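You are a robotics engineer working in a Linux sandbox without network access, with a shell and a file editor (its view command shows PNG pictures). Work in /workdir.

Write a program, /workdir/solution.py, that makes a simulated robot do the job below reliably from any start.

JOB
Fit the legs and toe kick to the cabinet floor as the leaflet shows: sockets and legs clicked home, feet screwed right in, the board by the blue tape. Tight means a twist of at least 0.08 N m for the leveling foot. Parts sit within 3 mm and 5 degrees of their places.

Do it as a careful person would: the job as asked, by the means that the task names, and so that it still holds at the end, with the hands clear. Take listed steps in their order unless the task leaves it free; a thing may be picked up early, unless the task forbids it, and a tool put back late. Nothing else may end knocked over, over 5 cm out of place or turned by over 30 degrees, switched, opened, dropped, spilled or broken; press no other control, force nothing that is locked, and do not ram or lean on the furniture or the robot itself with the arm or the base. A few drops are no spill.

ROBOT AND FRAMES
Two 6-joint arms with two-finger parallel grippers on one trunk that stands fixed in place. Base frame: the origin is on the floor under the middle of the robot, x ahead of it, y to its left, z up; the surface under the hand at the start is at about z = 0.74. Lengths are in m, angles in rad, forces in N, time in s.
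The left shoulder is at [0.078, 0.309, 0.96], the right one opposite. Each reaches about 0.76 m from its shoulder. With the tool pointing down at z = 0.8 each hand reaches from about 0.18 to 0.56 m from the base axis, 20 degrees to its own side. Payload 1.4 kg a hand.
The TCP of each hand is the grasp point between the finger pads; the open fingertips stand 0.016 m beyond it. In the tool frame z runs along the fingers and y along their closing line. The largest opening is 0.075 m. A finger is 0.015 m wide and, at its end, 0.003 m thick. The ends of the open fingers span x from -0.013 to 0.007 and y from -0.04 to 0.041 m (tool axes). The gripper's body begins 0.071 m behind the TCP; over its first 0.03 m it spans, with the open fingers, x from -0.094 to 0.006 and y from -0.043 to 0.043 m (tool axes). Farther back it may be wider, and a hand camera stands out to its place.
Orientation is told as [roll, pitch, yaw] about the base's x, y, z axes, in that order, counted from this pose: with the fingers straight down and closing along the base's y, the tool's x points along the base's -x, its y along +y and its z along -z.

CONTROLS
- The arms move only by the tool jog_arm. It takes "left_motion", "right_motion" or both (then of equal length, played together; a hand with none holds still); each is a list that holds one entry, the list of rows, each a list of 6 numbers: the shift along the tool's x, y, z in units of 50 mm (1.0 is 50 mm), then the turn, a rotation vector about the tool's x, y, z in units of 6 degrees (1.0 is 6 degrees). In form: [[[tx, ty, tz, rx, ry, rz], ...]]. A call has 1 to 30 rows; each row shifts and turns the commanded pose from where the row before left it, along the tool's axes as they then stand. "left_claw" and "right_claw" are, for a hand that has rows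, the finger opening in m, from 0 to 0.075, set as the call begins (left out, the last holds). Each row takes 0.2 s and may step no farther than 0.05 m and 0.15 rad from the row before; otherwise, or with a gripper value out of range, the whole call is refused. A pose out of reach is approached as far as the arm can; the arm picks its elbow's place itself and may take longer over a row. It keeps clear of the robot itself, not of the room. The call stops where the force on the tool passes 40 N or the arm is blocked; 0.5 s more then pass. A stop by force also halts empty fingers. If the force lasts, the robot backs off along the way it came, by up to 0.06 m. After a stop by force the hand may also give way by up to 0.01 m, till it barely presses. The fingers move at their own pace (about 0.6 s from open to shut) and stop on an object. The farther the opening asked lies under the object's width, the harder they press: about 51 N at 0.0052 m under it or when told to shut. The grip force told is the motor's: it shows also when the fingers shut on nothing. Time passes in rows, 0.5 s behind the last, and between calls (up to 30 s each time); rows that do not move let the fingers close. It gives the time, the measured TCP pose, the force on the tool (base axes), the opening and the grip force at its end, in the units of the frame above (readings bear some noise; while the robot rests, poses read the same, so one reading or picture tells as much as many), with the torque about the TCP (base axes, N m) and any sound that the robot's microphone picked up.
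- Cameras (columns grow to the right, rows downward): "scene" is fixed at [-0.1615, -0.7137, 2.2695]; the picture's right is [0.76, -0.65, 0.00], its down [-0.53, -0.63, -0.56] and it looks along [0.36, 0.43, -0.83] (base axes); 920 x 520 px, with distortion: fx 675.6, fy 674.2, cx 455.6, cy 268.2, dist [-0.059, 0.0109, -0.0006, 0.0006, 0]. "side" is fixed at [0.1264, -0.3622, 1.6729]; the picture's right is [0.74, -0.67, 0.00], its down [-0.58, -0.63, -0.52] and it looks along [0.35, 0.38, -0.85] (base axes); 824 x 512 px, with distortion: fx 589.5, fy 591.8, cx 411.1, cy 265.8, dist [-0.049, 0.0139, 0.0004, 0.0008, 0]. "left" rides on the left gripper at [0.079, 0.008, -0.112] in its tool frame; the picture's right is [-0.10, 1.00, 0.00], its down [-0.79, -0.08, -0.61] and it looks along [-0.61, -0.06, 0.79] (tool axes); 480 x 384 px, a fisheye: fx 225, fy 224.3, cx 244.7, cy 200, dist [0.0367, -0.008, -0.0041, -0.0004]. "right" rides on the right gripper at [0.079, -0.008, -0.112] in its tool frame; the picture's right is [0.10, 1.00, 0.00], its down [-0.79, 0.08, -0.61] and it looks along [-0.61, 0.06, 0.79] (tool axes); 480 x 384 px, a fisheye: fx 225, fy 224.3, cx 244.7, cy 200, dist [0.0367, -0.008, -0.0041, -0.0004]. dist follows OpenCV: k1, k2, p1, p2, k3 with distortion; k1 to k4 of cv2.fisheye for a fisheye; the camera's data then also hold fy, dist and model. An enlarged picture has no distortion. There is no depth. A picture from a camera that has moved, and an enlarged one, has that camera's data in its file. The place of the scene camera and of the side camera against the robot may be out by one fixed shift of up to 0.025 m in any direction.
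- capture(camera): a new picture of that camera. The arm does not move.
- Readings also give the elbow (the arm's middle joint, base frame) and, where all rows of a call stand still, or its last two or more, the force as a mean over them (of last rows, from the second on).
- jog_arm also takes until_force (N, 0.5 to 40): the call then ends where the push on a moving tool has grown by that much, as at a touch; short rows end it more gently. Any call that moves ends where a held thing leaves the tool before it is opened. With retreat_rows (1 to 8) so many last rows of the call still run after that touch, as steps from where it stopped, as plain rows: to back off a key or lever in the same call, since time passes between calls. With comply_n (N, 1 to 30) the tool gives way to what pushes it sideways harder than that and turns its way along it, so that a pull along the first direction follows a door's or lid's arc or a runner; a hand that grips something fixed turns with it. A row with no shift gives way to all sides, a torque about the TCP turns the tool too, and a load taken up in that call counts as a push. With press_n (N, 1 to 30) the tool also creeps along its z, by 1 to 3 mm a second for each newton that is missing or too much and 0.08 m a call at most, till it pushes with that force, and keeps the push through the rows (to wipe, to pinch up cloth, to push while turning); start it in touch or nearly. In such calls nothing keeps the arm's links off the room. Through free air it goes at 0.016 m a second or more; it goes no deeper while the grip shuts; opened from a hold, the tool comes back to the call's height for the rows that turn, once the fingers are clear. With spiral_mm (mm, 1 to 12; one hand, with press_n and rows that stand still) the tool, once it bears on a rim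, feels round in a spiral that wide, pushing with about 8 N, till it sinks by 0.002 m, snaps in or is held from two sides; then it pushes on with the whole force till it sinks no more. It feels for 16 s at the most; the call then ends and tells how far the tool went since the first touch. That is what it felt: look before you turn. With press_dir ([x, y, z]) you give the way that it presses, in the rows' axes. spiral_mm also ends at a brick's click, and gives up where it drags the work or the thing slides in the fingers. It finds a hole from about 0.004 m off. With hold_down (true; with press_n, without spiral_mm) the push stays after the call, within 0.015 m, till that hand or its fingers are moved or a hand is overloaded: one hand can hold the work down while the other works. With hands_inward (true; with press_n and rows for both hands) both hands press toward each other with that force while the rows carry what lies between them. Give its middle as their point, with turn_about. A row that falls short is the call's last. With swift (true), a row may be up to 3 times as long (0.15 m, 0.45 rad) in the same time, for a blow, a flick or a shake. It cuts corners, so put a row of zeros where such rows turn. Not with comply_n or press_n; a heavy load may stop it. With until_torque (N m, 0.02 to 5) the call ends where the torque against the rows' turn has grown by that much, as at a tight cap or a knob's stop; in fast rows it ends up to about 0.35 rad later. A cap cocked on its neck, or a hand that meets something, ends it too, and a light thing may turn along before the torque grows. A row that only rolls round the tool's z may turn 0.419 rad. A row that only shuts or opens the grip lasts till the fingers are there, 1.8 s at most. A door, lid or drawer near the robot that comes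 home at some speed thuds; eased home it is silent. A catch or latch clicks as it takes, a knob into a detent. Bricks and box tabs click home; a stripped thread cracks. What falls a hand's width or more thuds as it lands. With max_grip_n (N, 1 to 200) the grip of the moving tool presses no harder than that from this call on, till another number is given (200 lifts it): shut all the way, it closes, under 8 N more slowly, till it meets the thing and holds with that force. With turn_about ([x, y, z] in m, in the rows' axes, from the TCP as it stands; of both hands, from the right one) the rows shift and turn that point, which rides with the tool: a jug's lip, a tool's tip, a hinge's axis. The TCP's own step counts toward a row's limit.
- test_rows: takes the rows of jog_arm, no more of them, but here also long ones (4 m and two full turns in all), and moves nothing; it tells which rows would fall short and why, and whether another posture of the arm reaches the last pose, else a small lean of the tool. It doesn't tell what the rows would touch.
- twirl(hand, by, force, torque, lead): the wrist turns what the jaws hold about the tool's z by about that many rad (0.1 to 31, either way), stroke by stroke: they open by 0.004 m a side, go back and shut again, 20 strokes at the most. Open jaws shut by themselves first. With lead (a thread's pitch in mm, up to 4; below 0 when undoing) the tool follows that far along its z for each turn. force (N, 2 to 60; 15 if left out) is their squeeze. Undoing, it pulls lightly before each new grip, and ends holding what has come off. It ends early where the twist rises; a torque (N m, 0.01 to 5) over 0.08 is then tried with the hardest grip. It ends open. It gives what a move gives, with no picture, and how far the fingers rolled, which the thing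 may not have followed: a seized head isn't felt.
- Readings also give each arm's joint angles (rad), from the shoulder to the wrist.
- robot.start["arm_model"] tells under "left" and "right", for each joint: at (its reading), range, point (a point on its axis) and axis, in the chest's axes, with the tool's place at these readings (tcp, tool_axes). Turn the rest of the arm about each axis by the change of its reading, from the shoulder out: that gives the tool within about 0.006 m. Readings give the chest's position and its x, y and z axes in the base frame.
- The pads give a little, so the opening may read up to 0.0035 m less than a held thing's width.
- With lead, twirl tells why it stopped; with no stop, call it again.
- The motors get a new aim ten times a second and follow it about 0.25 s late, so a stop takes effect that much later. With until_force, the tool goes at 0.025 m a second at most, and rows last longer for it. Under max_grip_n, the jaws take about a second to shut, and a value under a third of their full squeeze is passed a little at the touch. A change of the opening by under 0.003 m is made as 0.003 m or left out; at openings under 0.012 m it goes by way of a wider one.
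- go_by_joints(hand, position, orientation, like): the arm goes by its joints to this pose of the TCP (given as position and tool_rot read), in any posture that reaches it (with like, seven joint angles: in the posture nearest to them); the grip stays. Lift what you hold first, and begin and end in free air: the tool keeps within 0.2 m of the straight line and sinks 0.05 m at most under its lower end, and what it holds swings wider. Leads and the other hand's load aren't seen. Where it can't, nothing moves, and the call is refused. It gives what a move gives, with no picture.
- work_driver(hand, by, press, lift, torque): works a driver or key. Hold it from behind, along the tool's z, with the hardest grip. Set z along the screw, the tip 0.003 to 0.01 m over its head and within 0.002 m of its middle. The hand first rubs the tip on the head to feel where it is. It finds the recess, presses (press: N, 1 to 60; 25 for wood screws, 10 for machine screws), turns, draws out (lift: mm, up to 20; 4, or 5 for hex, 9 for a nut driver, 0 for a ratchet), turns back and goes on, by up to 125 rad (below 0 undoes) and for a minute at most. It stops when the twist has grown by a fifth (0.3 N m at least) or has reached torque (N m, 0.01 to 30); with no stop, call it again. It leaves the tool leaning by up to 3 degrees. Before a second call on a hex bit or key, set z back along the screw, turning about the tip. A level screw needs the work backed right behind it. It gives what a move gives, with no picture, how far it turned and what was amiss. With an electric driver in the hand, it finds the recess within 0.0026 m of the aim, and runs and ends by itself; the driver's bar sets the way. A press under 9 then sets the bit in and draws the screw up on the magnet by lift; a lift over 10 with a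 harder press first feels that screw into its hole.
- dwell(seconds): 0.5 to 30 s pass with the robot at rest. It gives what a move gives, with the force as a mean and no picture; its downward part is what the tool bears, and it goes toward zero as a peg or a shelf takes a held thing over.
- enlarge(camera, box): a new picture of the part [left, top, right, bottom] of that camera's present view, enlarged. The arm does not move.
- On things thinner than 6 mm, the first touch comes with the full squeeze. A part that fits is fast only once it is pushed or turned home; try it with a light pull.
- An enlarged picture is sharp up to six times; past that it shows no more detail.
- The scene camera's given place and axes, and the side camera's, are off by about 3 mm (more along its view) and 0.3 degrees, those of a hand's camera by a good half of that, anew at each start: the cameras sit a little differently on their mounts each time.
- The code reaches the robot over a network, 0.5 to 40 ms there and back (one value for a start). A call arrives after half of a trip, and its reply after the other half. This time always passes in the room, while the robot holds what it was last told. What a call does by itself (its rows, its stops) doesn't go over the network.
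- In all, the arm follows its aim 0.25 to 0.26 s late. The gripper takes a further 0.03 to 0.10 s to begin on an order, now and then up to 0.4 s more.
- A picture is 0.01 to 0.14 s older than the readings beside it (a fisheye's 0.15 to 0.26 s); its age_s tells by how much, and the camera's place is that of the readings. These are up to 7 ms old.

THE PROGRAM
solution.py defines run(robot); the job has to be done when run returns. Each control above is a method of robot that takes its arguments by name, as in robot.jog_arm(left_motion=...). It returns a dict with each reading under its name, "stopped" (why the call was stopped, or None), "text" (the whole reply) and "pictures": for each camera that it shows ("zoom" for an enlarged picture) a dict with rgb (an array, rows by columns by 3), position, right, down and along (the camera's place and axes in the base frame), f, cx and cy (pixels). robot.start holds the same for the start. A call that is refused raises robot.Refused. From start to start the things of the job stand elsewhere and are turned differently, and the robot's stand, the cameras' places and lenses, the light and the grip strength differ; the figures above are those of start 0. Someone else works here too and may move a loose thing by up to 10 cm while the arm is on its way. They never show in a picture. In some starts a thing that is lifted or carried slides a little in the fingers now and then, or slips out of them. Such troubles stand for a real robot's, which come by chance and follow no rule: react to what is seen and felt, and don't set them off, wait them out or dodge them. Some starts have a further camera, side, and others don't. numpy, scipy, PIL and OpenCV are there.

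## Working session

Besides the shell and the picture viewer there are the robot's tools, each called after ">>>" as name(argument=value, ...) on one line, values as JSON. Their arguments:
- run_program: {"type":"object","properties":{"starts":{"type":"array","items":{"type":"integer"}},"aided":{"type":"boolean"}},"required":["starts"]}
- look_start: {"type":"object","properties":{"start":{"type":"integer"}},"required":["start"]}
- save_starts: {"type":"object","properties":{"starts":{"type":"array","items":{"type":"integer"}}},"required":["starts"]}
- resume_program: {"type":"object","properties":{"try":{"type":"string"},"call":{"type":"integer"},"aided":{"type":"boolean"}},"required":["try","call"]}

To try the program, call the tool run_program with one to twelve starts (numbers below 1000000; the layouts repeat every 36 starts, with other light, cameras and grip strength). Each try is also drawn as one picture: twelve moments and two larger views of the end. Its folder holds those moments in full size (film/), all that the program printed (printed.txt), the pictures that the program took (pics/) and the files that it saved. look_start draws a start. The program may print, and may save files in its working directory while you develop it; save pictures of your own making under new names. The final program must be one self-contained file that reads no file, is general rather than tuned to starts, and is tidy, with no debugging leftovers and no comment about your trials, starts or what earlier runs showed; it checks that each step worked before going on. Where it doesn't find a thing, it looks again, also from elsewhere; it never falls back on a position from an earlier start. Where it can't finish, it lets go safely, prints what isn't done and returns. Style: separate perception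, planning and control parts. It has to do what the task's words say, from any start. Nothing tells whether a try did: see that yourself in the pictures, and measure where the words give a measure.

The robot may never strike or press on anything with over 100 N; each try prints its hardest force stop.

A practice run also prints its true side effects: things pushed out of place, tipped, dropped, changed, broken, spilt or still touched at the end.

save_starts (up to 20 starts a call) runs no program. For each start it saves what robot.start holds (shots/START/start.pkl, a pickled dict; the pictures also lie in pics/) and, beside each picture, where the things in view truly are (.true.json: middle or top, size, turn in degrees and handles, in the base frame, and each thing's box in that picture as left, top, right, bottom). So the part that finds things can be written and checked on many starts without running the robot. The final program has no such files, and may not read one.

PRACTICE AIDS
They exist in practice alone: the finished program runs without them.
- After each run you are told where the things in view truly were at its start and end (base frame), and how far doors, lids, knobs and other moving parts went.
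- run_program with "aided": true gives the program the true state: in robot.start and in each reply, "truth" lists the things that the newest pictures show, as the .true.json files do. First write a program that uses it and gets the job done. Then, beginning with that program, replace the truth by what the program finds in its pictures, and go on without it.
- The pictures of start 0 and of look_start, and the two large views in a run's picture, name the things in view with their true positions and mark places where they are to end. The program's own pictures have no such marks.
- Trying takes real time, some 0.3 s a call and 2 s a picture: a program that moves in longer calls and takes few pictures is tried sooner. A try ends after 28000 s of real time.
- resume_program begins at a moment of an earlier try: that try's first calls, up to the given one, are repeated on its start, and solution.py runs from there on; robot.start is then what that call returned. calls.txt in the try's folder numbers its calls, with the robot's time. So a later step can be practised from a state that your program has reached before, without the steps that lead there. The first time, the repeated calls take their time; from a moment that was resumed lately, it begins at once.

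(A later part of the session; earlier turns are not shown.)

```bash
cd /workdir; cat src/f_fit.py
```

```text
DIP = 7 * MM  # fine moves end with this much of a descent
FULL_TURN = 2 * np.pi * THREAD_LENGTH / THREAD_PITCH  # takes a foot to the end of its thread
FREE_RUN, SURELY_TIGHT = FULL_TURN - 45 * DEG, FULL_TURN + 90 * DEG
TIGHT = 0.08  # N m
BOARD_WEIGHT = 3.0
# A fingertip's stroke on the back of a clip's ring: millimetres outward and down, then newtons outward and down.
RING_STROKE = [(6, 1.5, 3.5, 0), (6, 8, 3.5, 3), (6, 8, 3.5, 0), (5, 8, 1, 0), (1, 8, 0, 0), (-12, 7, 0, 0)]
RUNNING_PUSH, TIGHTENING_PUSH = 5.0, 13.0  # these raise the friction of the socket, against which a foot is turned


class Fitter:
    """The hands' skills. Each checks its result and raises Setback if that is amiss."""

    def __init__(self, world, planner, scout):
        self.world, self.planner, self.scout = world, planner, scout

    # ---------------------------------------------------------------- taking and leaving

    def over(self, arm, tool, thing):
        """The tool's pose, raised until the fingertips clear the top of the thing."""
        top = apply(thing.pose, thing.shape.corners)[:, 2].max()
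        return self.planner.above(arm, tool, max(HOVER, top + 28 * MM - tool[2, 3]))

    def rise_from(self, arm, thing):
        """Lift the open fingers clear of a thing."""
        top = apply(thing.pose, thing.shape.corners)[:, 2].max()
        arm.steer(self.planner.way_up(arm, max(HOVER, top + 28 * MM - arm.pose[2, 3])), step=7 * MM)

    def close_in(self, arm, thing, grasp, opening, measure, alone=True):
        """Bring the open fingers round a thing, measuring it anew on the way. They stay over whatever their tips touch."""
        planned, raised = thing.middle, 0.0
        self.scout.go(arm, arm.linkage.read_joints(self.over(arm, thing.pose @ grasp, thing)), opening, alone)
        for count in range(7):
            measure(count > 0)
            goal = shift(0, 0, raised) @ thing.pose @ grasp
            if np.linalg.norm(thing.middle - planned) > 25 * MM or arm.linkage.slack(arm.linkage.read_joints(goal)) < -0.05:
                raise Setback(f"the {thing.shape.name} is not where the hand can take it")
            if np.linalg.norm(place_of(goal) - place_of(arm.pose)) < (1.5 + 0.3 * count) * MM:
                break
            stopped = arm.steer(goal, 6 * MM, DIP, until_force=10)
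            short = arm.pose[2, 3] - goal[2, 3]
            if stopped or short > 2.5 * MM and arm.read_pose[2, 3] - arm.aim[2, 3] > 4.5 * MM:
                raised += max(short, 0) + 1 * MM
                if raised > 7.5 * MM:
                    raise Setback(f"something is in the fingers' way to the {thing.shape.name}")
        arm.tare()

    def seize(self, move):
        """Close the fingers on a loose thing; returns the opening with which they came."""
        arm, thing = move.arm, move.thing
        opening = self.planner.roomy_costs(arm, (thing.pose @ move.grasp)[None], move.width, HOVER, [thing])[1][0]
        self.close_in(arm, thing, move.grasp, opening, lambda again: self.scout.sight(arm, thing, again))
        arm.grip()
        self.world.loose.remove(thing)
        arm.load = Load(thing, inverse(arm.pose) @ thing.pose, move.width)
        arm.load.seat[1, 3] -= apply(arm.load.seat, thing.shape.middle)[1]
        return opening

    def take(self, move):
        arm, thing, opening = move.arm, move.thing, self.seize(move)
        if not arm.holds(move.width) or arm.steer(self.planner.above(arm, arm.pose, HOVER), 8 * MM, until_force=14):
            self.world.lose(thing)
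            self.let_go(arm, opening)
            raise Setback(f"the {thing.shape.name} did not come up with the hand")
        self.check_hold(arm)
        if not self.scout.sight_load(arm, 0.0):
            raise Setback(f"the {thing.shape.name} in the hand can't be made out")
        aside = np.clip(apply(arm.load.seat, thing.shape.middle)[1], -2 * MM, 2 * MM)
        arm.linkage.errors[12] -= aside / 2
        arm.load.seat[1, 3] -= aside / 2

    @staticmethod
    def check_hold(arm):
        if not arm.holds(arm.load.width):
            raise Setback(f"the {arm.load.thing.shape.name} slipped out of the hand")

    def let_go(self, arm, opening):
        """Open the fingers and lift them clear of what they held."""
        thing = arm.load.thing
        arm.relax()
        thing.pose, arm.load = arm.pose @ arm.load.seat, None
        arm.play([], claw=opening, rest=4)
        self.rise_from(arm, thing)

    def carry(self, arm, goal, rise, pressed=False):
        """Bring the load over its goal; returns the goal as spun for the arm, and the opening to let go with."""
        goal, opening = self.planner.spin_for(arm, goal, rise, pressed)
        self.scout.go(arm, arm.linkage.read_joints(shift(0, 0, rise) @ goal @ inverse(arm.load.seat)))
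        self.check_hold(arm)
        return goal, opening

    def set_down(self, arm, goal):
        """Stand or lay the load on the panel."""
        thing = arm.load.thing
        goal, opening = self.carry(arm, goal, 22 * MM)
        seen_level = inverse(self.world.panel.pose)
        goal = self.scout.sight_panel(arm, arm.view()).pose @ seen_level @ goal
        if thing.shape is not BOARD:
            self.scout.sight_load(arm, 0.2)
        goal = spun_like(goal, thing.pose) if thing.shape.round else goal
        for height in (9 * MM, 5 * MM):
            arm.steer(shift(0, 0, height) @ goal @ inverse(arm.load.seat), 6 * MM, DIP)
        arm.tare()
        arm.steer(shift(0, 0, -2.5 * MM) @ goal @ inverse(arm.load.seat), step=1.5 * MM, until_force=3.5)
        self.let_go(arm, opening)
        self.world.loose.append(thing)
        if thing.shape is not BOARD:
            self.scout.sight(arm, thing)

    def back_off(self, arm):
        """Lift a hand out from among the parts."""
        arm.relax()
        if self.planner.clearance(arm, arm.joints[None], arm.width, load=arm.load)[0] < 15 * MM:
            if not arm.load and 5 * MM < arm.width < 60 * MM:
                arm.play([], claw=arm.width + 12 * MM, rest=4)
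            arm.steer(self.planner.way_up(arm, 45 * MM), step=6 * MM, until_force=20)

    def put_aside(self, arm):
        """Set the load down wherever the hand can."""
        self.set_down(arm, self.planner.resting_place(arm))

    def lower_and_let_go(self, arm):
        """As a last resort, lower the load straight down until it rests on something, and leave it there."""
        arm.tare()
        bottom = apply(arm.pose @ arm.load.seat, arm.load.thing.shape.corners)[:, 2].min()
        arm.steer(shift(0, 0, TABLE_Z - bottom) @ arm.pose, step=2 * MM, until_force=4)
        self.let_go(arm, opening_for(arm.load.width))

    def rake(self, thing, arm, tool, draw):
        """Hook a part that is too far to grasp and draw it nearer, without the push from above that would tip it."""
        self.close_in(arm, thing, inverse(thing.pose) @ tool, 0.0, lambda again: self.scout.sight(arm, thing, again))
        start = shift(0, 0, 1 * MM) @ arm.pose
        for share in (0.08, 0.2, 0.5, 1):
            if arm.steer(shift(*share * draw) @ start, step=4 * MM, until_force=12):
                break
        thing.pose = shift(*place_of(arm.pose) - place_of(start)) @ thing.pose
        self.world.lose(thing)
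        self.unhook(arm, draw)

    def unhook(self, arm, draw):
        arm.relax()
        arm.steer(self.planner.above(arm, shift(*-6 * MM * unit(draw)) @ arm.pose, 40 * MM), step=6 * MM)

    def pull_panel(self, arm, tool, draw):
        """Hook the panel's far edge with the shut fingertips, and draw the panel a little nearer."""
        panel = self.world.panel
        hook = inverse(panel.pose) @ tool
        self.scout.go(arm, arm.linkage.read_joints(self.planner.above(arm, tool, 25 * MM)), 0.0)
        for height in (14 * MM, 9 * MM):
            self.scout.sight_panel(arm, arm.view())
            arm.steer(self.planner.above(arm, panel.pose @ hook, height), step=6 * MM, until_force=8)
        arm.tare()
        arm.steer(panel.pose @ hook, step=1.5 * MM, until_force=3)
        shares = np.linspace(0, 1, 12)[:, None]
        poses, push = shift(*(shares * (draw + 7 * MM * unit(draw))).T) @ arm.pose, 6 * unit(draw) - 2.5 * UP
        arm.bear(poses, np.minimum(4 * shares, 1) * push, FINGERTIP, [arm.lag] * len(poses), until_force=22)
        self.unhook(arm, draw)
        self.world.move_panel(shift(*draw) @ panel.pose)
        self.scout.check_panel()

    # ---------------------------------------------------------------- putting parts in

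    def line_up(self, arm, gauge):
        """Steer the load to just over the mouth of its place, as the gauge shows it; returns its home."""
        load, shape = arm.load, arm.load.thing.shape
        for count in range(10):
            self.check_hold(arm)
            home = gauge()
            home = spun_like(home, load.thing.pose) if shape.round else home
            misses = apply(inverse(home) @ load.thing.pose, TIPS.get(shape, np.zeros((1, 3))))
            misses[:, :2] -= TIPS.get(shape, np.zeros((1, 3)))[:, :2]
            gap, aside = misses[:, 2].min() - DEPTH[shape], np.linalg.norm(misses[:, :2], axis=1).max()
            askew = np.linalg.norm(rotation_vector(load.thing.pose @ inverse(home)))
            near = (0.45 + 0.2 * count + 0.8 * (shape is BOARD)) * MM
            if count and gap < 8 * MM and aside < near and askew < (1.2 + 0.2 * count) * DEG:
                break
            if askew > 5 * DEG and np.isinf(self.planner.pose_costs(arm, (home @ inverse(load.seat))[None], load.width, 0, reserve=0)[0]):
                raise Setback(f"the {shape.name} has shifted in the hand")
            wanted = home @ shift(0, 0, DEPTH[shape] + (4.5 if count else 6.5) * MM)
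            if askew < 0.7 * DEG and shape is not BOARD:
                wanted[:3, :3] = load.thing.pose[:3, :3]
            arm.steer(wanted @ inverse(load.seat), 4 * MM, DIP, until_force=9)
        return home

    def slide_in(self, arm, gauge, rest=0.0):
        """Slide the load into the mouth of its place and on toward its rest height.

        Returns the plunge and its depth at which the load is to rest, or None twice if the load does not enter.
        """
        load, shape = arm.load, arm.load.thing.shape
        for _ in range(2):
            home = self.line_up(arm, gauge)
            height = apply(inverse(home) @ load.thing.pose, TIPS.get(shape, np.zeros((1, 3))))[:, 2].mean()
            plunge, mouth = Plunge(arm, place_of(load.seat) * (shape is not BOARD), -home[:3, 2]), height - DEPTH[shape]
            plunge.go(mouth + 8 * MM)
            if plunge.depth < mouth + 5 * MM:
                plunge.wiggle(5, 2.5 * MM)
                plunge.go(mouth + 9 * MM)
            self.check_hold(arm)
            if plunge.depth > mouth + 5 * MM:
                plunge.go(height - rest + 1 * MM, until_force=7)
                return plunge, height - rest
            plunge.go(mouth - 9 * MM)
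        return None, None

    @staticmethod
    def press_home(plunge, force, done):
        """Press until done; in between, let the hand give way to whatever wedges the load."""
        for attempt in range(3):
            if not done():
                if attempt:
                    plunge.arm.relax()
                    plunge.start = shift(*-plunge.depth * plunge.down) @ plunge.arm.pose
                    plunge.wiggle(min(force, 12), 1.5 * MM)
                plunge.press(force + 3 * attempt, done)

    def present(self, arm, hole):
        """Bring the load over its place and see how it now sits in the hand; returns the opening to let go with.

        A leg is measured on the way, over the bare panel, for its end is lost against a dark socket.
        """
        shape = arm.load.thing.shape
        home, rise = self.world.home(shape, hole), DEPTH[shape] + 18 * MM
        if shape is LEG:
            inward = 70 * MM * unit((place_of(self.world.panel.pose) - place_of(home)) * [1, 1, 0])
            goal = self.planner.spin_for(arm, home, rise, True)[0]
            joints = arm.linkage.read_joints(shift(*inward + rise * UP) @ goal @ inverse(arm.load.seat))
            if arm.linkage.slack(joints) > SLACK / 2:
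                self.scout.go(arm, joints)
                self.check_hold(arm)
                self.scout.sight_load(arm, 0.18)
        opening = self.carry(arm, home, rise, shape in CLICKING)[1]
        if shape is not LEG:
            self.scout.sight_load(arm, 0.22)
        return opening

    def insert(self, arm, hole, lean):
        """Slide the load into its place and press it home; what takes it may lean by so many degrees."""
        shape, clicks = arm.load.thing.shape, arm.clicks
        rest = THREAD_LENGTH if shape is FOOT else 0.0
        for _ in range(2):
            opening = self.present(arm, hole)
            plunge, bottom = self.slide_in(arm, lambda: self.scout.gauge(arm, hole, lean), rest)
            if plunge:
                break
        else:
            raise Setback(f"the {shape.name} would not go into its place")
        if shape in CLICKING:
            self.press_home(plunge, 32, lambda: arm.clicks > clicks)
        else:
            plunge.press(5)
            self.press_home(plunge, 7, lambda: plunge.depth > bottom - 2 * MM)
        unheard = shape in CLICKING and arm.clicks <= clicks
        self.leave(arm, hole, opening, rest, -np.inf if unheard else 3.5 * MM, arm.clicks > clicks)

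    def press_again(self, move, hole):
        """Grip a part that stands in its place without having clicked, and press it home."""
        arm, opening = move.arm, self.seize(move)
        self.check_hold(arm)
        clicks = arm.clicks
        self.press_home(Plunge(arm, place_of(arm.load.seat)), 32, lambda: arm.clicks > clicks)
        self.leave(arm, hole, opening, 0.0, (3.5 if arm.clicks > clicks else 1.5) * MM, arm.clicks > clicks)

    def leave(self, arm, hole, opening, rest, tolerance, clicked):
        """Let go of a part in its place, and see that it stands within the tolerance of its rest height."""
        thing, shape, home = arm.load.thing, arm.load.thing.shape, clicked
        self.let_go(arm, opening)
        thing.pose = self.world.home(shape, hole) @ shift(0, 0, rest)
        self.world.fitted[shape, hole] = thing
        try:
            height = self.scout.height_of_fitted(arm, shape, hole, rise=2.5 if clicked else 5)
            home = clicked if height is None else height < rest + tolerance
        finally:
            if not home:
                self.world.unfit(shape, hole)
        if not home:
            raise Setback(f"the {shape.name} did not go right home")

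    # ---------------------------------------------------------------- the board

    def follow_panel(self, arm, board):
        """From above the board shows poorly, so a hand finds its way to it by the panel."""
        local = inverse(self.world.panel.pose) @ board.pose
        self.scout.match_panel(arm, arm.view())
        board.pose = self.world.panel.pose @ local

    def draw_board(self, board, squeeze):
        """Lift the board out of its stand by both ends, and stand it on the table nearer to the panel."""
        (pincher, pinch), (presser, touch) = self.planner.end_holds(board)
        back = -np.sign(pinch[0, 3])  # along the board, toward the end that is pressed on
        self.close_in(presser, board, shift(back * 9 * MM) @ touch, 0.0, lambda again: self.follow_panel(presser, board))
        self.close_in(pincher, board, pinch, BOARD_OPENING, lambda again: self.follow_panel(pincher, board), alone=False)
        pincher.grip(30)
        back, draw = back * board.pose[:3, 0], self.planner.board_shift(board)
        presser.steer(shift(*-9 * MM * back) @ presser.pose, step=3 * MM)
        clamp, rise, half = Clamp({presser: -back, pincher: back}), 28 * MM * UP, BOARD_WEIGHT / 2
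        try:
            for offset, lift in ((np.zeros(3), 0), (rise / 2, half), (rise, half), (rise + draw, half)):
                clamp.go(offset, squeeze, lift)
                if pincher.width < 9 * MM or clamp.closure > 35 * MM:
                    raise Setback("the fingers slid off the board's ends")
            board.pose = shift(*draw) @ board.pose
        finally:
            clamp.go(np.r_[clamp.offset[:2], -2 * MM], squeeze, -0.5)
            clamp.go(clamp.offset, 0, max_grip_n=5)
            pincher.play([], claw=BOARD_OPENING, rest=4)
            presser.steer(shift(*12 * MM * back) @ presser.pose, step=4 * MM)
            for arm in (presser, pincher):
                self.rise_from(arm, board)

    def take_board(self, move, pinch):
        """Pinch the board lightly, so that it swings into line with the fingers, and only then grip it hard and lift it.

        Returns False if its stand keeps it from swinging, or wedges it.
        """
        arm, board = move.arm, move.thing
        self.close_in(arm, board, pinch, BOARD_OPENING, lambda again: self.follow_panel(arm, board))
        arm.grip(25)
        if arm.width < move.width + 1.5 * MM:
            arm.relax()
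            arm.grip()
            arm.relax()
        height = arm.pose[2, 3]
        if arm.width < move.width + 0.4 * MM:
            arm.steer(self.planner.way_up(arm, 36 * MM), step=3 * MM, until_force=22)
        if arm.pose[2, 3] < height + 22 * MM:
            arm.relax()
            arm.play([], claw=BOARD_OPENING, rest=4)
            self.rise_from(arm, board)
            return False
        self.world.loose.remove(board)
        arm.load = Load(board, inverse(move.grasp), move.width)
        self.check_hold(arm)
        if abs(move.grasp[0, 3]) > 20 * MM:  # off its middle, the board may have tipped in the fingers
            self.scout.gauge_held_board(arm, anew=True)
        return True

    def insert_board(self, arm):
        """Slide the board down into both channels; it arrives with its foot swung away from the legs."""
        arrival = self.planner.board_lean(arm) @ shift(0, 9 * MM, 0) @ turn("x", 7 * DEG)
        self.carry(arm, self.world.home(BOARD, None) @ arrival, DEPTH[BOARD] + 25 * MM)
        self.scout.gauge_held_board(arm, anew=True)
        lean, nudge = self.planner.board_lean(arm), Nudge(arm)
        plunge, bottom = self.slide_in(arm, lambda: self.scout.gauge_held_board(arm) @ lean)
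        if not plunge:
            raise Setback("the board would not go into the clips")
        plunge.press(8)
        if plunge.depth < bottom - 4 * MM:
            self.press_home(plunge, 14, lambda: plunge.depth > bottom - 4 * MM)
        arm.relax()
        self.leave_board(nudge)

    def stand_board(self, nudge, along):
        """Stand the board on the floors of its channels, against their inner walls and so far along from their middle."""
        arm = nudge.arm
        arm.steer(shift(0, 0, 3 * MM) @ arm.pose, step=2 * MM)
        home = self.scout.gauge_held_board(arm)
        _, aside, height = apply(inverse(home) @ arm.load.thing.pose, TIPS[BOARD]).T
        if np.abs(aside).max() > 6 * MM or height.max() > 10 * MM:
            raise Setback("the board is not in its channels")
        inward, home = -home[:3, 1], home @ shift(along, 0, 0) @ turn("x", -1 * DEG)
        nudge.to(home @ shift(0, 0, 2.5 * MM))
        for height in (2.0, 0.0):
            nudge.to(home @ shift(0, -1.2 * MM, height * MM), 1.0 * inward)

    def square_clips(self, touches):
        """Stroke the clips' rings down onto their flanges while pushing them out against their sockets, and ease off.

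        A clip has play on its socket, and lies tipped over under the board until its ring has been drawn out so.
        """
        for (arm, hole), touch in touches.items():
            over = self.world.home(CLIP, hole) @ shift(0, -15 * MM, 12 * MM) @ touch
            self.scout.go(arm, arm.linkage.read_joints(over), 0.0, alone=len(touches) == 1)
            for back in (8 * MM, 5 * MM):
                self.scout.sight_panel(arm, arm.view())
                arm.steer(self.world.home(CLIP, hole) @ shift(0, -back, 0) @ touch, 5 * MM, DIP)
        outward = self.world.panel.pose[:3, 1]
        clamp = Clamp({arm: outward for arm, _ in touches})
        for ahead, depth, push, weight in RING_STROKE:
            clamp.go((ahead * outward - depth * UP) * MM, push, -weight)
        for arm, _ in touches:
            arm.steer(self.planner.above(arm, shift(*-8 * MM * outward) @ arm.pose, 20 * MM), step=6 * MM)

    def regrip_board(self, arm, load):
        arm.steer(self.world.home(BOARD, None) @ inverse(load.seat), step=2 * MM)
        arm.grip(18)
        arm.grip()
        self.world.loose.remove(load.thing)
        arm.load = load
        self.check_hold(arm)

    def leave_board(self, nudge):
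        """Stand the board in the middle of its channels and let go of it; grip it again for as long as it is off the middle."""
        arm, load, along = nudge.arm, nudge.arm.load, 0.0
        for count in range(5):
            if count:
                self.regrip_board(arm, load)
            self.stand_board(nudge, along)
            arm.play([], claw=LEAVING_OPENING, rest=10)
            arm.load = None
            self.world.loose.append(load.thing)
            miss = self.scout.gauge_left_board(arm, load.thing)
            if miss is None or abs(miss[0]) < (1.2 + 0.2 * count) * MM:
                break
            along = np.clip(along - 0.6 * miss[0], -3 * MM, 3 * MM)
        self.rise_from(arm, load.thing)
        if not self.right_board(load.thing):
            raise Setback("the board stands off its place")

    def right_board(self, board):
        """Square the clips under the board for as long as it leans in them; returns whether it then stands in its place."""
        for count in range(4):
            for touches in self.planner.ring_touches() if count else ():
                self.square_clips(touches)
            miss = self.scout.inspect_board(board)
            if miss is None:
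                raise Setback("the board can't be made out in its clips")
            if abs(miss[1]) < 2.3 * MM and abs(miss[3]) < 3.5 * DEG:
                break
        else:
            raise Setback("the board leans in its clips")
        if np.linalg.norm(miss[:3]) < 2.8 * MM:
            self.world.loose.remove(board)
            self.world.fitted[BOARD, None] = board
        return (BOARD, None) in self.world.fitted

    # ---------------------------------------------------------------- screwing

    def foot_height(self, arm, hole):
        height = self.scout.height_of_fitted(arm, FOOT, hole)
        if height is None:
            raise Setback("the foot to be screwed in can't be made out")
        return height

    def stroke(self, crank, hole, steps, push):
        def counted():
            for step in steps:
                self.world.turned[hole] += step
                yield step

        crank.stroke(counted(), push)

    def watch_crank(self, crank, hole):
        """Check that the open hand is still round the foot's home, and that the foot sinks as it should; in doubt, from two sides."""
        height = self.foot_height(crank.arm, hole)
        if np.linalg.norm(crank.miss(self.world.home(FOOT, hole))[:2]) > 4 * MM:
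            raise Setback("the hand has strayed from the foot")
        if abs(height - crank.height) > 3.2 * MM:
            first, self.world.fitted[FOOT, hole].pose = crank.angle, self.world.home(FOOT, hole) @ shift(0, 0, crank.height)
            crank.swing(crank.sweep * (first < crank.sweep / 2))
            height = self.foot_height(crank.arm, hole)
            crank.swing(first)
        if abs(height - crank.height) > 3.2 * MM:
            self.world.turned[hole] = np.clip(FULL_TURN * (1 - (height - 1 * MM) / THREAD_LENGTH), 0, FREE_RUN)
            self.world.tight.discard(hole)
            raise Setback("the foot does not follow its thread")

    def screw(self, hole):
        """Screw a foot in until it is tight."""
        foot, turned = self.world.fitted[FOOT, hole], self.world.turned
        height = THREAD_LENGTH * max(1 - turned[hole] / FULL_TURN, 0)
        foot.pose = self.world.home(FOOT, hole) @ shift(0, 0, THREAD_LENGTH / 2)
        arm, grasp, sweep = self.planner.stroke(foot)
        foot.pose = self.world.home(FOOT, hole) @ shift(0, 0, height)
        self.close_in(arm, foot, grasp, opening_for(FOOT_WIDTH), lambda again: self.foot_height(arm, hole))
        crank = Crank(arm, self.world.home(FOOT, hole), grasp, sweep, height)
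        crank.rehearse(lambda: self.scout.sight_panel(arm, arm.view()) and self.world.home(FOOT, hole))
        while turned[hole] < FREE_RUN - 1 * DEG:
            self.stroke(crank, hole, [min(sweep, FREE_RUN - turned[hole])], RUNNING_PUSH)
            self.watch_crank(crank, hole)
        (self.tighten_with_clip if hole in CLIP_HOLES else self.tighten)(crank, hole)
        self.watch_crank(crank, hole)
        self.world.screwed.add(hole)
        self.rise_from(arm, foot)

    def tighten(self, crank, hole):
        """Turn a foot on past the end of its thread, where its leg turns along, and press harder until the twist is enough."""
        push = TIGHTENING_PUSH
        while hole not in self.world.tight:
            if push > 2 * TIGHTENING_PUSH:
                raise Setback("the foot does not come tight")
            self.stroke(crank, hole, np.array([0.8, 0.1, 0.1]) * crank.sweep, push)
            if self.world.turned[hole] > SURELY_TIGHT:
                push += 4
                if crank.added_twist > TIGHT:
                    self.world.tight.add(hole)

    def tighten_with_clip(self, crank, hole):
        """Turn a foot on in small steps until it is tight, while the other hand's camera watches the clip on its leg.

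        A clip that is taken past its home is taken on round, for turning back would loosen the foot.
        """
        channel, span, world = apply(self.world.home(CLIP, hole), CLIP_CHANNEL.middle), 24 * DEG, self.world
        seen = []  # the clip's turn, and the foot's

        def next_step():
            """How far to turn on; None if the clip is hidden where it matters."""
            yaw = self.scout.clip_turn(watcher, hole)
            if yaw is None:
                far = hole in world.tight and seen and seen[-1][0] % (2 * np.pi) + seen[-1][1] - world.turned[hole] > 2 * span
                return span if far else None
            seen.append((yaw, world.turned[hole]))
            yaws = np.array(seen)[:, 0]
            followed = wrap(np.median(yaws[:5]) - yaws[-2:])
            if followed.min() > 2.5 * DEG or crank.added_twist > TIGHT * (1.2 if followed[-1] > 1 * DEG else 1.8):
                world.tight.add(hole)
            if hole not in world.tight:
                return (0.2 if followed[-1] > 2.5 * DEG else 1.5 if followed[-1] > 1 * DEG else 3.2) * DEG
            left = yaw % (2 * np.pi)
            return 0.0 if abs(yaw) < 4.5 * DEG else max(left - 14 * DEG, 0.7 * left)

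        def steps():
            room = span
            while room > 1 * DEG and (step := next_step()):
                yield min(room, step)
                room -= step

        for count, (share, slant) in enumerate([(0, 50), (0.5, 35), (1, 60), (0.25, 25), (0.75, 45)]):
            first, turned = share * (crank.sweep - span), world.turned[hole]
            crank.swing(first + span)
            swept = crank.arm.body()
            crank.swing(first)
            watcher = self.scout.post_watcher(crank.arm, channel, 0.38, slant * DEG, swept)
            for _ in range(25):
                step = next_step()
                if step == 0:
                    return
                if step is None:
                    break
                self.stroke(crank, hole, steps(), TIGHTENING_PUSH)
            if count and world.turned[hole] == turned:  # hidden from two places, the channel stands behind its leg
                self.stroke(crank, hole, [span], TIGHTENING_PUSH)
        raise Setback("the clip does not come round to its place")
```

```bash
cd /workdir; cat src/e_job.py
```

```text
# How far off a board in the hand may be, in millimetres and degrees: as it is, and when it may have slid in the fingers.
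HELD_BOARD, SHIFTED_BOARD = ((2.5, 1.8, 2.5), (1.5, 1.2, 0.8)), ((10, 1.8, 8), (1.5, 4, 0.8))


class Scout:
    """Moves the arms through free air and keeps the world model true with their cameras."""

    # Spots to look at, in the panel's frame, and the kinds of part that are laid out there.
    PART_SPOTS = [((x, y), shapes) for x, shapes in ((-0.33, (SOCKET, LEG)), (0.35, (FOOT, CLIP))) for y in (-0.04, 0.18)]
    # Looks that show an arm's errors: place along the panel, distance, and bearing, slant and roll in degrees.
    TRIAL_LOOKS = [(0.05, 0.42, 0, 30, 0), (0.1, 0.33, 35, 25, -35), (0.1, 0.33, -35, 25, 35), (0.12, 0.3, 0, 55, 0),
                   (0.1, 0.3, 20, 10, 70), (0.1, 0.3, -20, 10, -70), (0.14, 0.26, 0, 15, 0), (0.24, 0.3, 0, 35, 0)]

    def __init__(self, world, arms, planner):
        self.world, self.arms, self.planner = world, arms, planner

    def park(self, arm):
        if np.abs(arm.joints - PARKED).max() > 0.1:
            arm.travel(*self.planner.route(arm, PARKED, arm.width))

    def go(self, arm, joints, claw=None, alone=True, exact=True):
        """Bring an arm to these joint angles, or near them; the other one first gets out of the way."""
        if self.world.panel:
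            self.world.move_panel(level(self.world.panel.pose, PANEL_Z))
        for other in self.arms:
            if alone and other is not arm and not other.load:
                self.park(other)
        if not arm.travel(*self.planner.route(arm, joints, max(arm.width, claw or 0)), claw) and exact:
            raise Setback(f"the {arm.side} arm fell short of its goal")

    def look_at(self, point, distance, arms=None, alone=True, **wishes):
        """Bring the best placed free hand's camera to bear on a point; returns the arm and its view, or None twice."""
        choices = [(*self.planner.viewpoint(arm, point, distance, alone=alone, **wishes), arm) for arm in arms or self.arms if not arm.load]
        _, joints, arm = min(choices, key=lambda choice: choice[0])
        if joints is None:
            return None, None
        self.go(arm, joints, WIDEST, alone, exact=False)
        return arm, arm.view()

    def post_watcher(self, arm, point, distance, slant, hiders=(), across=False):
        """Have the other hand's camera look along the panel, or across it, at a point where this arm works; returns that other arm."""
        watcher = next(other for other in self.arms if other is not arm)
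        outward, (along, sight) = point - watcher.linkage.base, self.world.panel.pose[:3, :2].T
        sight = sight if across else along * np.sign(along @ (arm.linkage.base - watcher.linkage.base))
        hiders = [*hiders, *arm.body()] + [thing for thing in self.world.things() if thing.shape in (BOARD, LEAFLET, FOOT)]
        bearing = np.clip(wrap(np.arctan2(sight[1], sight[0]) - np.arctan2(outward[1], outward[0])), -60 * DEG, 60 * DEG)
        if not self.look_at(point, distance, [watcher], False, bearing=bearing, slant=slant, hiders=hiders)[1]:
            raise Setback(f"the {watcher.side} hand finds no place from which to watch")
        return watcher

    def on_panel(self, x, y, z=0.0):
        return apply(self.world.panel.pose, np.array([x, y, z]))

    # ---------------------------------------------------------------- the panel

    def find_panel(self):
        """Look over the table until the panel shows; returns the view and the sighting."""
        for slant, spot, arm in itertools.product((25, 40), [(0.42, 0.15), (0.42, -0.05), (0.42, 0.35)], self.arms):
            view = None if arm.load else self.look_at(np.r_[spot, PANEL_Z], 0.5, [arm], slant=slant * DEG)[1]
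            if view:
                sightings = [locate({view: []}, PANEL, guess, camera_doubt(view, place_of(guess), 15, 3) + doubt(8, 1.5))
                             for guess in guess_panel(view)]
                best = max(sightings, key=lambda sighting: sighting.match * sighting.in_view)
                if best.good(0.6 if self.world.fitted else 0.7, 0.45):
                    return view, best
        raise Setback("the cabinet floor is not to be seen")

    def learn_arms(self):
        """Find the panel, and learn from looks at it where each hand truly is."""
        looks = [self.find_panel()]
        panel = self.world.panel = Thing(PANEL, calibrate(looks[0][1].pose, looks))
        self.guard_leaflet(panel.pose @ shift(0, 0.16, 0))
        for arm in sorted(self.arms, key=lambda arm: arm.linkage is not looks[0][0].linkage):
            side = np.sign(apply(inverse(panel.pose), arm.linkage.base)[0])
            for along, distance, *angles in self.TRIAL_LOOKS:
                wishes = dict(zip(("bearing", "slant", "roll"), np.array(angles) * DEG))
                view = self.look_at(self.on_panel(side * along, 0), distance, [arm], **wishes)[1]
                if view:
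                    known = sum(seen.linkage is arm.linkage for seen, _ in looks)
                    unsure = camera_doubt(view, place_of(panel.pose), *((18, 4), (12, 2.5), (7, 1.5))[min(known, 2)])
                    sighting = locate({view: []}, PANEL, panel.pose, unsure)
                    if sighting.good(0.7, 0.3):
                        looks.append((view, sighting))
                        panel.pose = calibrate(panel.pose, looks)
            if sum(view.linkage is arm.linkage for view, _ in looks) < 3:
                raise Setback(f"the {arm.side} hand has too poor a view of the cabinet floor")

    def check_panel(self):
        """Look whether the panel has been moved, with the hands kept high."""
        with self.world.hands_over(0.12):
            arm, view = self.look_at(place_of(self.world.panel.pose), 0.42)
            if not view or not self.match_panel(arm, view):
                self.world.move_panel(self.find_panel()[1].pose)

    def in_the_way(self, arm, without=()):
        """The things that may hide something from an arm's camera."""
        for other in self.arms:
            if other.load:
                other.load.thing.pose = other.pose @ other.load.seat
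        things = self.world.things() + [other.load.thing for other in self.arms if other.load]
        things += [part for other in self.arms if other is not arm for part in other.body()]
        return [thing for thing in things if thing not in without and thing.shape not in (PANEL, RACK, LEAFLET)]

    def match_panel(self, arm, view):
        """Set the panel, with all that is fitted to it, where this view shows it; returns the sighting, or None."""
        guess, others = self.world.panel.pose, self.in_the_way(arm)
        for slide in (3, 14):
            unsure = camera_doubt(view, place_of(guess), 4, 0.8) + doubt((slide, slide, 0.1), (0.1, 0.1, slide / 4))
            sighting = locate({view: others}, PANEL, guess, unsure)
            if sighting.good(0.62, 0.08):
                self.world.move_panel(sighting.pose)
                return sighting
        return None

    def sight_panel(self, arm, view):
        sighting = self.match_panel(arm, view)
        if not sighting:
            raise Setback("the cabinet floor is not where it was")
        return sighting

    # ---------------------------------------------------------------- the board and the leaflet

    def guard_leaflet(self, board_pose):
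        """Keep the hands out of all the room behind the board in which the leaflet may stand."""
        self.world.fixtures = [thing for thing in self.world.fixtures if thing.shape is not LEAFLET] + [
            Thing(LEAFLET, level(board_pose, TABLE_Z) @ shift(x, 0.045, 0) @ LEAFLET_LEAN) for x in (-0.1, 0.1)]

    def find_board(self, touched=False):
        """Look for the board behind the panel. One that has been touched may be in its clips or on the panel too, or stand askew."""
        known = [(inverse(self.world.panel.pose) @ thing.pose)[:2, 3] for thing in self.world.at_hand(BOARD)]
        self.world.loose = [thing for thing in self.world.loose if thing.shape is not BOARD]
        free, spots = doubt((25, 18, 1), (0.7, 0.3, 5)), [*known, *itertools.product((0, -0.08, 0.08), (0.2, 0.16, 0.25, 0.3))]
        guesses = [(shift(x, y, TABLE_Z - PANEL_Z), free) for x, y in spots if y > 0.135]
        if touched:
            in_clips = inverse(self.world.panel.pose) @ self.world.home(BOARD, None) @ turn("x", -5 * DEG)
            guesses[1:1] = [(in_clips, pivot_doubt(BOARD.middle, (12, 1, 1), (4, 0.3, 0.3))), (np.eye(4), free)]
            guesses += [(shift(0, y, -10 * MM), doubt((25, 18, 6), (8, 2, 5))) for y in (0.15, 0.19)]
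        for distance, slant in ((0.42, 35), (0.5, 50), (0.35, 20)):
            arm, view = self.look_at(self.on_panel(0, 0.17), distance, slant=slant * DEG)
            if view and self.match_panel(arm, view):
                look, best = self.panel_look(arm, view), None
                for guess, unsure in guesses:
                    sighting = locate_board(look, guess, unsure)
                    best = sighting if sighting.good(best.match + 0.02 if best else 0.62, 0.25) else best
                    if best and best.match > 0.85:
                        break
                if best:
                    board = Thing(BOARD, self.world.panel.pose @ best.pose)
                    self.world.loose.append(board)
                    if touched:
                        self.watch_board(arm)
                        closer = locate_board(self.board_looks(arm), best.pose, best.covariance + doubt((3, 4, 1), (3, 0.3, 1)))
                        best = closer if closer.good(0.6, 0.05) else best
                    self.world.move_panel(level(self.world.panel.pose, PANEL_Z))
                    board.pose = self.world.panel.pose @ best.pose
                    return board
        raise Setback("the board is not to be seen")

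    def find_leaflet(self, board):
        frame = level(board.pose, TABLE_Z)
        self.guard_leaflet(frame)
        view = self.look_at(apply(frame, np.array([0, 0.14, 0.15])), 0.55, slant=65 * DEG)[1]
        if view:
            unsure = doubt((18, 15, 2), (1.5, 0.4, 4), frame)
            guesses = frame @ shift(np.arange(-0.16, 0.17, 0.04), 0.06, 0) @ LEAFLET_LEAN
            best = max((locate({view: [board]}, LEAFLET, guess, unsure) for guess in guesses),
                       key=lambda sighting: sighting.match * sighting.in_view ** 0.3)
            if best.good(0.55, 0.25):
                self.world.fixtures = [thing for thing in self.world.fixtures if thing.shape is not LEAFLET] + [Thing(LEAFLET, best.pose)]

    # ---------------------------------------------------------------- the small parts

    def survey(self):
        """Find everything that is laid out on the table."""
        self.world.loose, self.world.panel_origin = [], place_of(self.world.panel.pose)
        self.find_leaflet(self.find_board())
        for spot, shapes in self.PART_SPOTS:
            self.look_over(self.on_panel(*spot), shapes)
        strips = find_strips(self.world.panel, self.world.at_hand(SOCKET), self.world.at_hand(FOOT))
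        self.world.fixtures += [Thing(RACK, strip) for strip in strips]
        self.find_missing()
        self.world.ground = TABLE_Z

    def missing(self):
        held = [arm.load.thing.shape for arm in self.arms if arm.load]
        return [shape for shape in (SOCKET, LEG, FOOT, CLIP) if self.world.missing(shape) > held.count(shape)]

    def find_missing(self, rounds=2):
        """Look for parts that are not accounted for: where one was last seen, then everywhere, and again from other sides."""
        near, self.world.last_seen = self.world.last_seen, None
        spots = [self.on_panel(x, y) for (x, y), _ in self.PART_SPOTS] + [self.on_panel(x, y) for x in (-0.12, 0.12) for y in (-0.04, 0.18)]
        if near is not None:
            spots = [np.r_[near[:2], PANEL_Z]] + sorted(spots, key=lambda spot: np.linalg.norm(spot - near))
        with self.world.hands_over(0.08):
            for attempt, spot in itertools.product(range(rounds), spots):
                if self.missing():
                    bearing, slant = self.planner.random.uniform((-50, -10), (50, 45)) if attempt else (0, 22)
                    self.look_over(spot, self.missing(), attempt > 0, bearing=bearing * DEG, slant=slant * DEG)

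    def look_into(self, shape, hole):
        """See whether a part that was lost over its place stands in it."""
        home, near = self.world.home(shape, hole), self.world.last_seen
        if not self.world.missing(shape) or near is not None and np.linalg.norm((near - place_of(home))[:2]) > 60 * MM:
            return
        arm, view = self.look_at(apply(home, shape.middle), 0.3, slant=45 * DEG)
        if view:
            self.sight_panel(arm, view)
            guess, others = self.world.home(shape, hole) @ shift(0, 0, 6 * MM), self.in_the_way(arm)
            zoom = arm.view(apply(guess, shape.middle), shape.radius + 30 * MM)
            sighting = locate({zoom: others}, shape, guess, doubt((1.5, 1.5, 5), (3, 3, 12)))
            if sighting.good(0.7, 0.25) and has_colour(zoom, shape, sighting.pose, others):
                self.world.loose.append(Thing(shape, sighting.pose))

    def look_over(self, spot, shapes, askew=False, **wishes):
        """Enlarge each blot of the right colour round a spot, and note the parts that are found; with askew, leaning ones too."""
        arm, view = self.look_at(spot, 0.36, **wishes)
        for group in ((SOCKET, LEG), (FOOT,), (CLIP,)) if view else ():
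            tried = []
            while len(tried) < 12 and set(group) & set(shapes) & set(self.missing()):
                others = self.in_the_way(arm)
                known = others + [thing for thing in self.world.fixtures if thing.shape is LEAFLET and CLIP not in group]
                seeds = [seed for seed in blobs(view, group[0], spot, 0.25, known)
                         if self.on_table(seed) and all(np.linalg.norm(seed - old) > 18 * MM for old in tried)]
                if not seeds:
                    break
                tried.append(seeds[0])
                support = self.world.support(seeds[0])
                seed = view.on_plane(view.project(seeds[0]), support + 22 * MM)
                zoom = arm.view(seed, 0.085)
                thing = identify(zoom, group, seed, support, others)
                if askew and not thing:
                    thing = identify_askew(zoom, set(group) & set(self.missing()), seed, support, others)
                new = thing and all(np.linalg.norm(thing.middle - other.middle) > 25 * MM for other in others)
                if new and thing.shape in self.missing():
                    self.world.loose.append(thing)
                    if not thing.ends_known:
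                        tell_ends(zoom, thing, others)

    def on_table(self, point):
        x, y, _ = apply(inverse(self.world.panel.pose), point)
        return -0.56 < x < 0.62 and -0.26 < y < 0.44

    def sight(self, arm, thing, again=False):
        """Measure a loose thing anew, with less doubt if that is done again. If it is gone, strike it off."""
        shape, others, millimetres = thing.shape, self.in_the_way(arm, [thing]), 2.0 if again else 4.0
        view = arm.view(thing.middle, shape.radius + 25 * MM)
        unsure = camera_doubt(view, thing.middle, millimetres, 0.6) + doubt((millimetres, millimetres, 0.5), (0.6, 0.6, millimetres))
        sighting = locate({view: others}, shape, thing.pose, unsure)
        if sighting.match < 0.7 and (not again or sighting.match < 0.5):
            other = identify(view, [shape], thing.middle, self.world.support(thing.middle), others, sighting.match + 0.15)
            if other:
                thing.pose, thing.ends_known = other.pose, other.ends_known
                raise Setback(f"a {shape.name} lies otherwise than it seemed")
        strayed = np.linalg.norm(apply(sighting.pose, shape.middle) - thing.middle) > 12 * MM
        if not sighting.good(0.65 if strayed else 0.5, 0.1) or strayed and not has_colour(view, shape, sighting.pose, others):
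            self.world.lose(thing)
            raise Setback(f"a {shape.name} is not where it was")
        thing.pose = sighting.pose
        if not thing.ends_known:
            tell_ends(view, thing, others)

    def learn_ends(self, leg):
        """Look along a leg until it shows which of its ends is open."""
        axis = leg.pose[:3, 2]
        for aside, slant in itertools.product((0, 25, -25), (50, 35, 65)):
            if not leg.ends_known:
                arm = min(self.arms, key=lambda arm: np.linalg.norm(leg.middle - arm.linkage.base))
                bearing = wrap(2 * (np.arctan2(axis[1], axis[0]) - np.arctan2(*(leg.middle - arm.linkage.base)[1::-1]))) / 2
                if self.look_at(leg.middle, 0.26, [arm], bearing=bearing + aside * DEG, slant=slant * DEG)[1]:
                    self.sight(arm, leg)

    # ---------------------------------------------------------------- the work in hand

    def sight_load(self, arm, margin, view=None):
        """Measure how the held part sits between the fingers; returns whether the view shows it.

        It keeps its seat unless another one fits the picture better by the margin.
        """
        load, shape = arm.load, arm.load.thing.shape
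        others, guess = self.in_the_way(arm, [load.thing]), arm.pose @ load.seat
        view = view or arm.view(load.thing.middle, shape.radius + 15 * MM)

        def unsure(slide):
            spin = doubt(0.1, (0.1, 0.1, 4 * slide), guess)
            return doubt((2.5 * slide, min(1.5, 3 * slide), 2.5 * slide), (slide, 4 * slide, slide), arm.pose) + spin

        best = refine({view: others}, shape, guess, guess, unsure(0.12 if margin else 0.6))
        if margin:
            best.pose = guess
        for slide, lead in ((1, margin + 0.04), (3.5, max(margin, 0.25))):
            if best.match + best.detail + lead < 1.95:
                other = locate({view: others}, shape, guess, unsure(slide))
                if other.match + other.detail > max(best.match + best.detail + lead, 1.25):
                    best = other
        if best.good(0.55, 0.08):
            load.seat, load.thing.pose = inverse(arm.pose) @ best.pose, best.pose
        return best.good(0.55, 0.08)

    def sight_fitted(self, arm, view, thing, lean=1.0, rise=0.3, spin=0.1):
        """Measure a fitted part, which may lean about its hole, stand high or be turned by so many degrees and millimetres."""
        unsure = pivot_doubt((thing.middle - place_of(self.world.panel.pose)) * UP, (1, 1, rise), (lean, lean, spin)) + doubt(0.5, 0.05)
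        sighting = locate({view: self.in_the_way(arm, [thing])}, thing.shape, thing.pose, unsure)
        if sighting.good(0.5, 0.05):
            thing.pose = sighting.pose
        return sighting.good(0.5, 0.05)

    def gauge(self, arm, hole, lean):
        """Measure the held part and what is to take it, which may lean by so many degrees; returns the part's home."""
        shape = arm.load.thing.shape
        panel = self.sight_panel(arm, arm.view())
        home = self.world.home(shape, hole)
        top, bottom = apply(arm.load.thing.pose, 2 * shape.middle[2] * UP), apply(home, (DEPTH[shape] - 20 * MM) * UP)
        zoom = arm.view((top + bottom) / 2, np.linalg.norm(top - bottom) / 2 + 35 * MM)
        self.sight_load(arm, 0.4, zoom)
        if shape is SOCKET:
            closer = refine({zoom: self.in_the_way(arm)}, PANEL, panel.pose, panel.pose, panel.covariance)
            if closer.good(0.6, 0):
                self.world.move_panel(closer.pose)
            return self.world.home(shape, hole)
        receiver = self.world.fitted[RECEIVER[shape], hole]
        receiver.pose = self.world.home(receiver.shape, hole)
        self.sight_fitted(arm, zoom, receiver, lean)
        home = home @ turn("z", CLIP_LEAD)
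        return spun_like(receiver.pose @ shift(0, 0, HOME_HEIGHT[shape] - HOME_HEIGHT[receiver.shape]), home)

    def height_of_fitted(self, arm, shape, hole, rise=3.0):
        """Measure a part in its place; returns how far it stands over its home, or None if it is not seen there."""
        thing = self.world.fitted[shape, hole]
        self.sight_panel(arm, arm.view())
        before = thing.pose
        if not self.sight_fitted(arm, arm.view(thing.middle, shape.radius + 25 * MM), thing, 1.2, rise, 3.0):
            return None
        if shape.round:
            thing.pose = spun_like(thing.pose, before)
        return apply(inverse(self.world.home(shape, hole)), thing.middle)[2] - shape.middle[2]

    def check_clicked(self):
        """After a pop, look which of the parts that were clicked in has come out."""
        for arm in self.arms:
            arm.pops = 0
        for hole in HOLES:
            shape = next((shape for shape in (LEG, SOCKET) if (shape, hole) in self.world.fitted), None)
            if shape is None or (FOOT, hole) in self.world.fitted:
                continue
            if arm := self.look_at(self.world.fitted[shape, hole].middle, 0.3, slant=45 * DEG)[0]:
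                height = self.height_of_fitted(arm, shape, hole)
                if height is None or height > 2.5 * MM:
                    self.world.unfit(shape, hole)

    def clip_turn(self, watcher, hole):
        """The clockwise angle that takes a fitted clip to its home; None if its channel is hidden."""
        self.sight_panel(watcher, watcher.view())
        clip, home = self.world.fitted[CLIP, hole], self.world.home(CLIP, hole)
        zoom = watcher.view(apply(home, CLIP.middle), 75 * MM)
        pose = find_channel(zoom, home, self.in_the_way(watcher, [clip]))
        if pose is None:
            return None
        clip.pose = pose
        return yaw_of(inverse(home) @ pose)

    # ---------------------------------------------------------------- the board at its place

    def watch_board(self, arm, face=False):
        """Have the other hand's camera watch the board from its end, or else look at its face."""
        self.post_watcher(arm, self.on_panel(0, 0.11, 0.04 + 0.07 * face), 0.5, 55 * DEG, across=face)

    def panel_look(self, arm, view):
        """Move a view into the panel's frame; returns it with the things that may hide the board in it."""
        frame = inverse(self.world.panel.pose)
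        view.pose = frame @ view.pose
        return {view: [Thing(thing.shape, frame @ thing.pose) for thing in self.in_the_way(arm) if thing.shape is not BOARD]}

    def board_looks(self, arm, all_round=False):
        """Views of the board in the panel's frame: the other hand's, from where it is or from all round, and this hand's own."""
        watcher, looks = next(other for other in self.arms if other is not arm), {}
        for face in (True, False) if all_round else (False,):
            with suppress(Setback):
                if all_round:
                    self.watch_board(arm, face)
                panel, view = self.world.panel.pose, watcher.view(self.on_panel(0, 0.06, 0.03), 0.27)
                self.sight_panel(watcher, view)
                looks |= self.panel_look(watcher, view)
                self.world.move_panel(panel)
        if not looks:
            raise Setback(f"the {watcher.side} hand has no view of the board")
        view = arm.view()
        self.match_panel(arm, view)
        return looks | self.panel_look(arm, view)

    def gauge_held_board(self, arm, anew=False):
        """Measure the held board, which lies flat between the pads but may have slid on them; returns its home."""
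        load, looks = arm.load, self.board_looks(arm, anew)
        tool, seat = inverse(self.world.panel.pose) @ arm.pose, load.seat
        seat = moved(seat, np.r_[0, 0, 0, turn_between(seat[:3, 1], np.array([0, np.sign(seat[1, 1]), 0]))], np.zeros(3))
        guess, best = tool @ shift(0, -seat[1, 3], 0) @ seat, None
        for sizes in (SHIFTED_BOARD,) if anew else (HELD_BOARD, SHIFTED_BOARD):
            sighting = locate_board(looks, guess, pivot_doubt(apply(guess, BOARD.middle) - place_of(tool), *sizes, guess))
            best = sighting if sighting.good(best.match + 0.1 if best else 0.48, 0.05) else best
            if best and best.match > 0.72:
                break
        if not best:
            raise Setback("the board in the hand can't be made out")
        load.seat, load.thing.pose = inverse(tool) @ best.pose, self.world.panel.pose @ best.pose
        return self.world.home(BOARD, None)

    def gauge_left_board(self, arm, board, all_round=False):
        """Measure the board that has been let go in its channels; returns the twist by which it is off its home, or None."""
        looks, middle = self.board_looks(arm, all_round), shift(*BOARD.middle)
        home = inverse(self.world.panel.pose) @ self.world.home(BOARD, None)
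        unsure = pivot_doubt(BOARD.middle, (6 if all_round else 2.5, 0.8, 0.7), (3, 0.2, 0.2))
        best = max((locate_board(looks, home @ shift(0, 0.5 * MM, 0) @ turn("x", -lean * DEG), unsure) for lean in (2, 9)),
                   key=lambda sighting: sighting.match)
        if not best.good(0.52, 0.05):
            return None
        board.pose = self.world.panel.pose @ best.pose
        return twist_between(home @ middle, best.pose @ middle)

    def inspect_board(self, board):
        """Bring both cameras to bear on the board in its channels, and measure it; from a second place if need be."""
        for distance, slant in ((0.3, 30), (0.4, 45)):
            arm = self.look_at(self.on_panel(0, 0.09, 0.04), distance, slant=slant * DEG)[0]
            if arm and (miss := self.gauge_left_board(arm, board, all_round=True)) is not None:
                return miss
        return None
```

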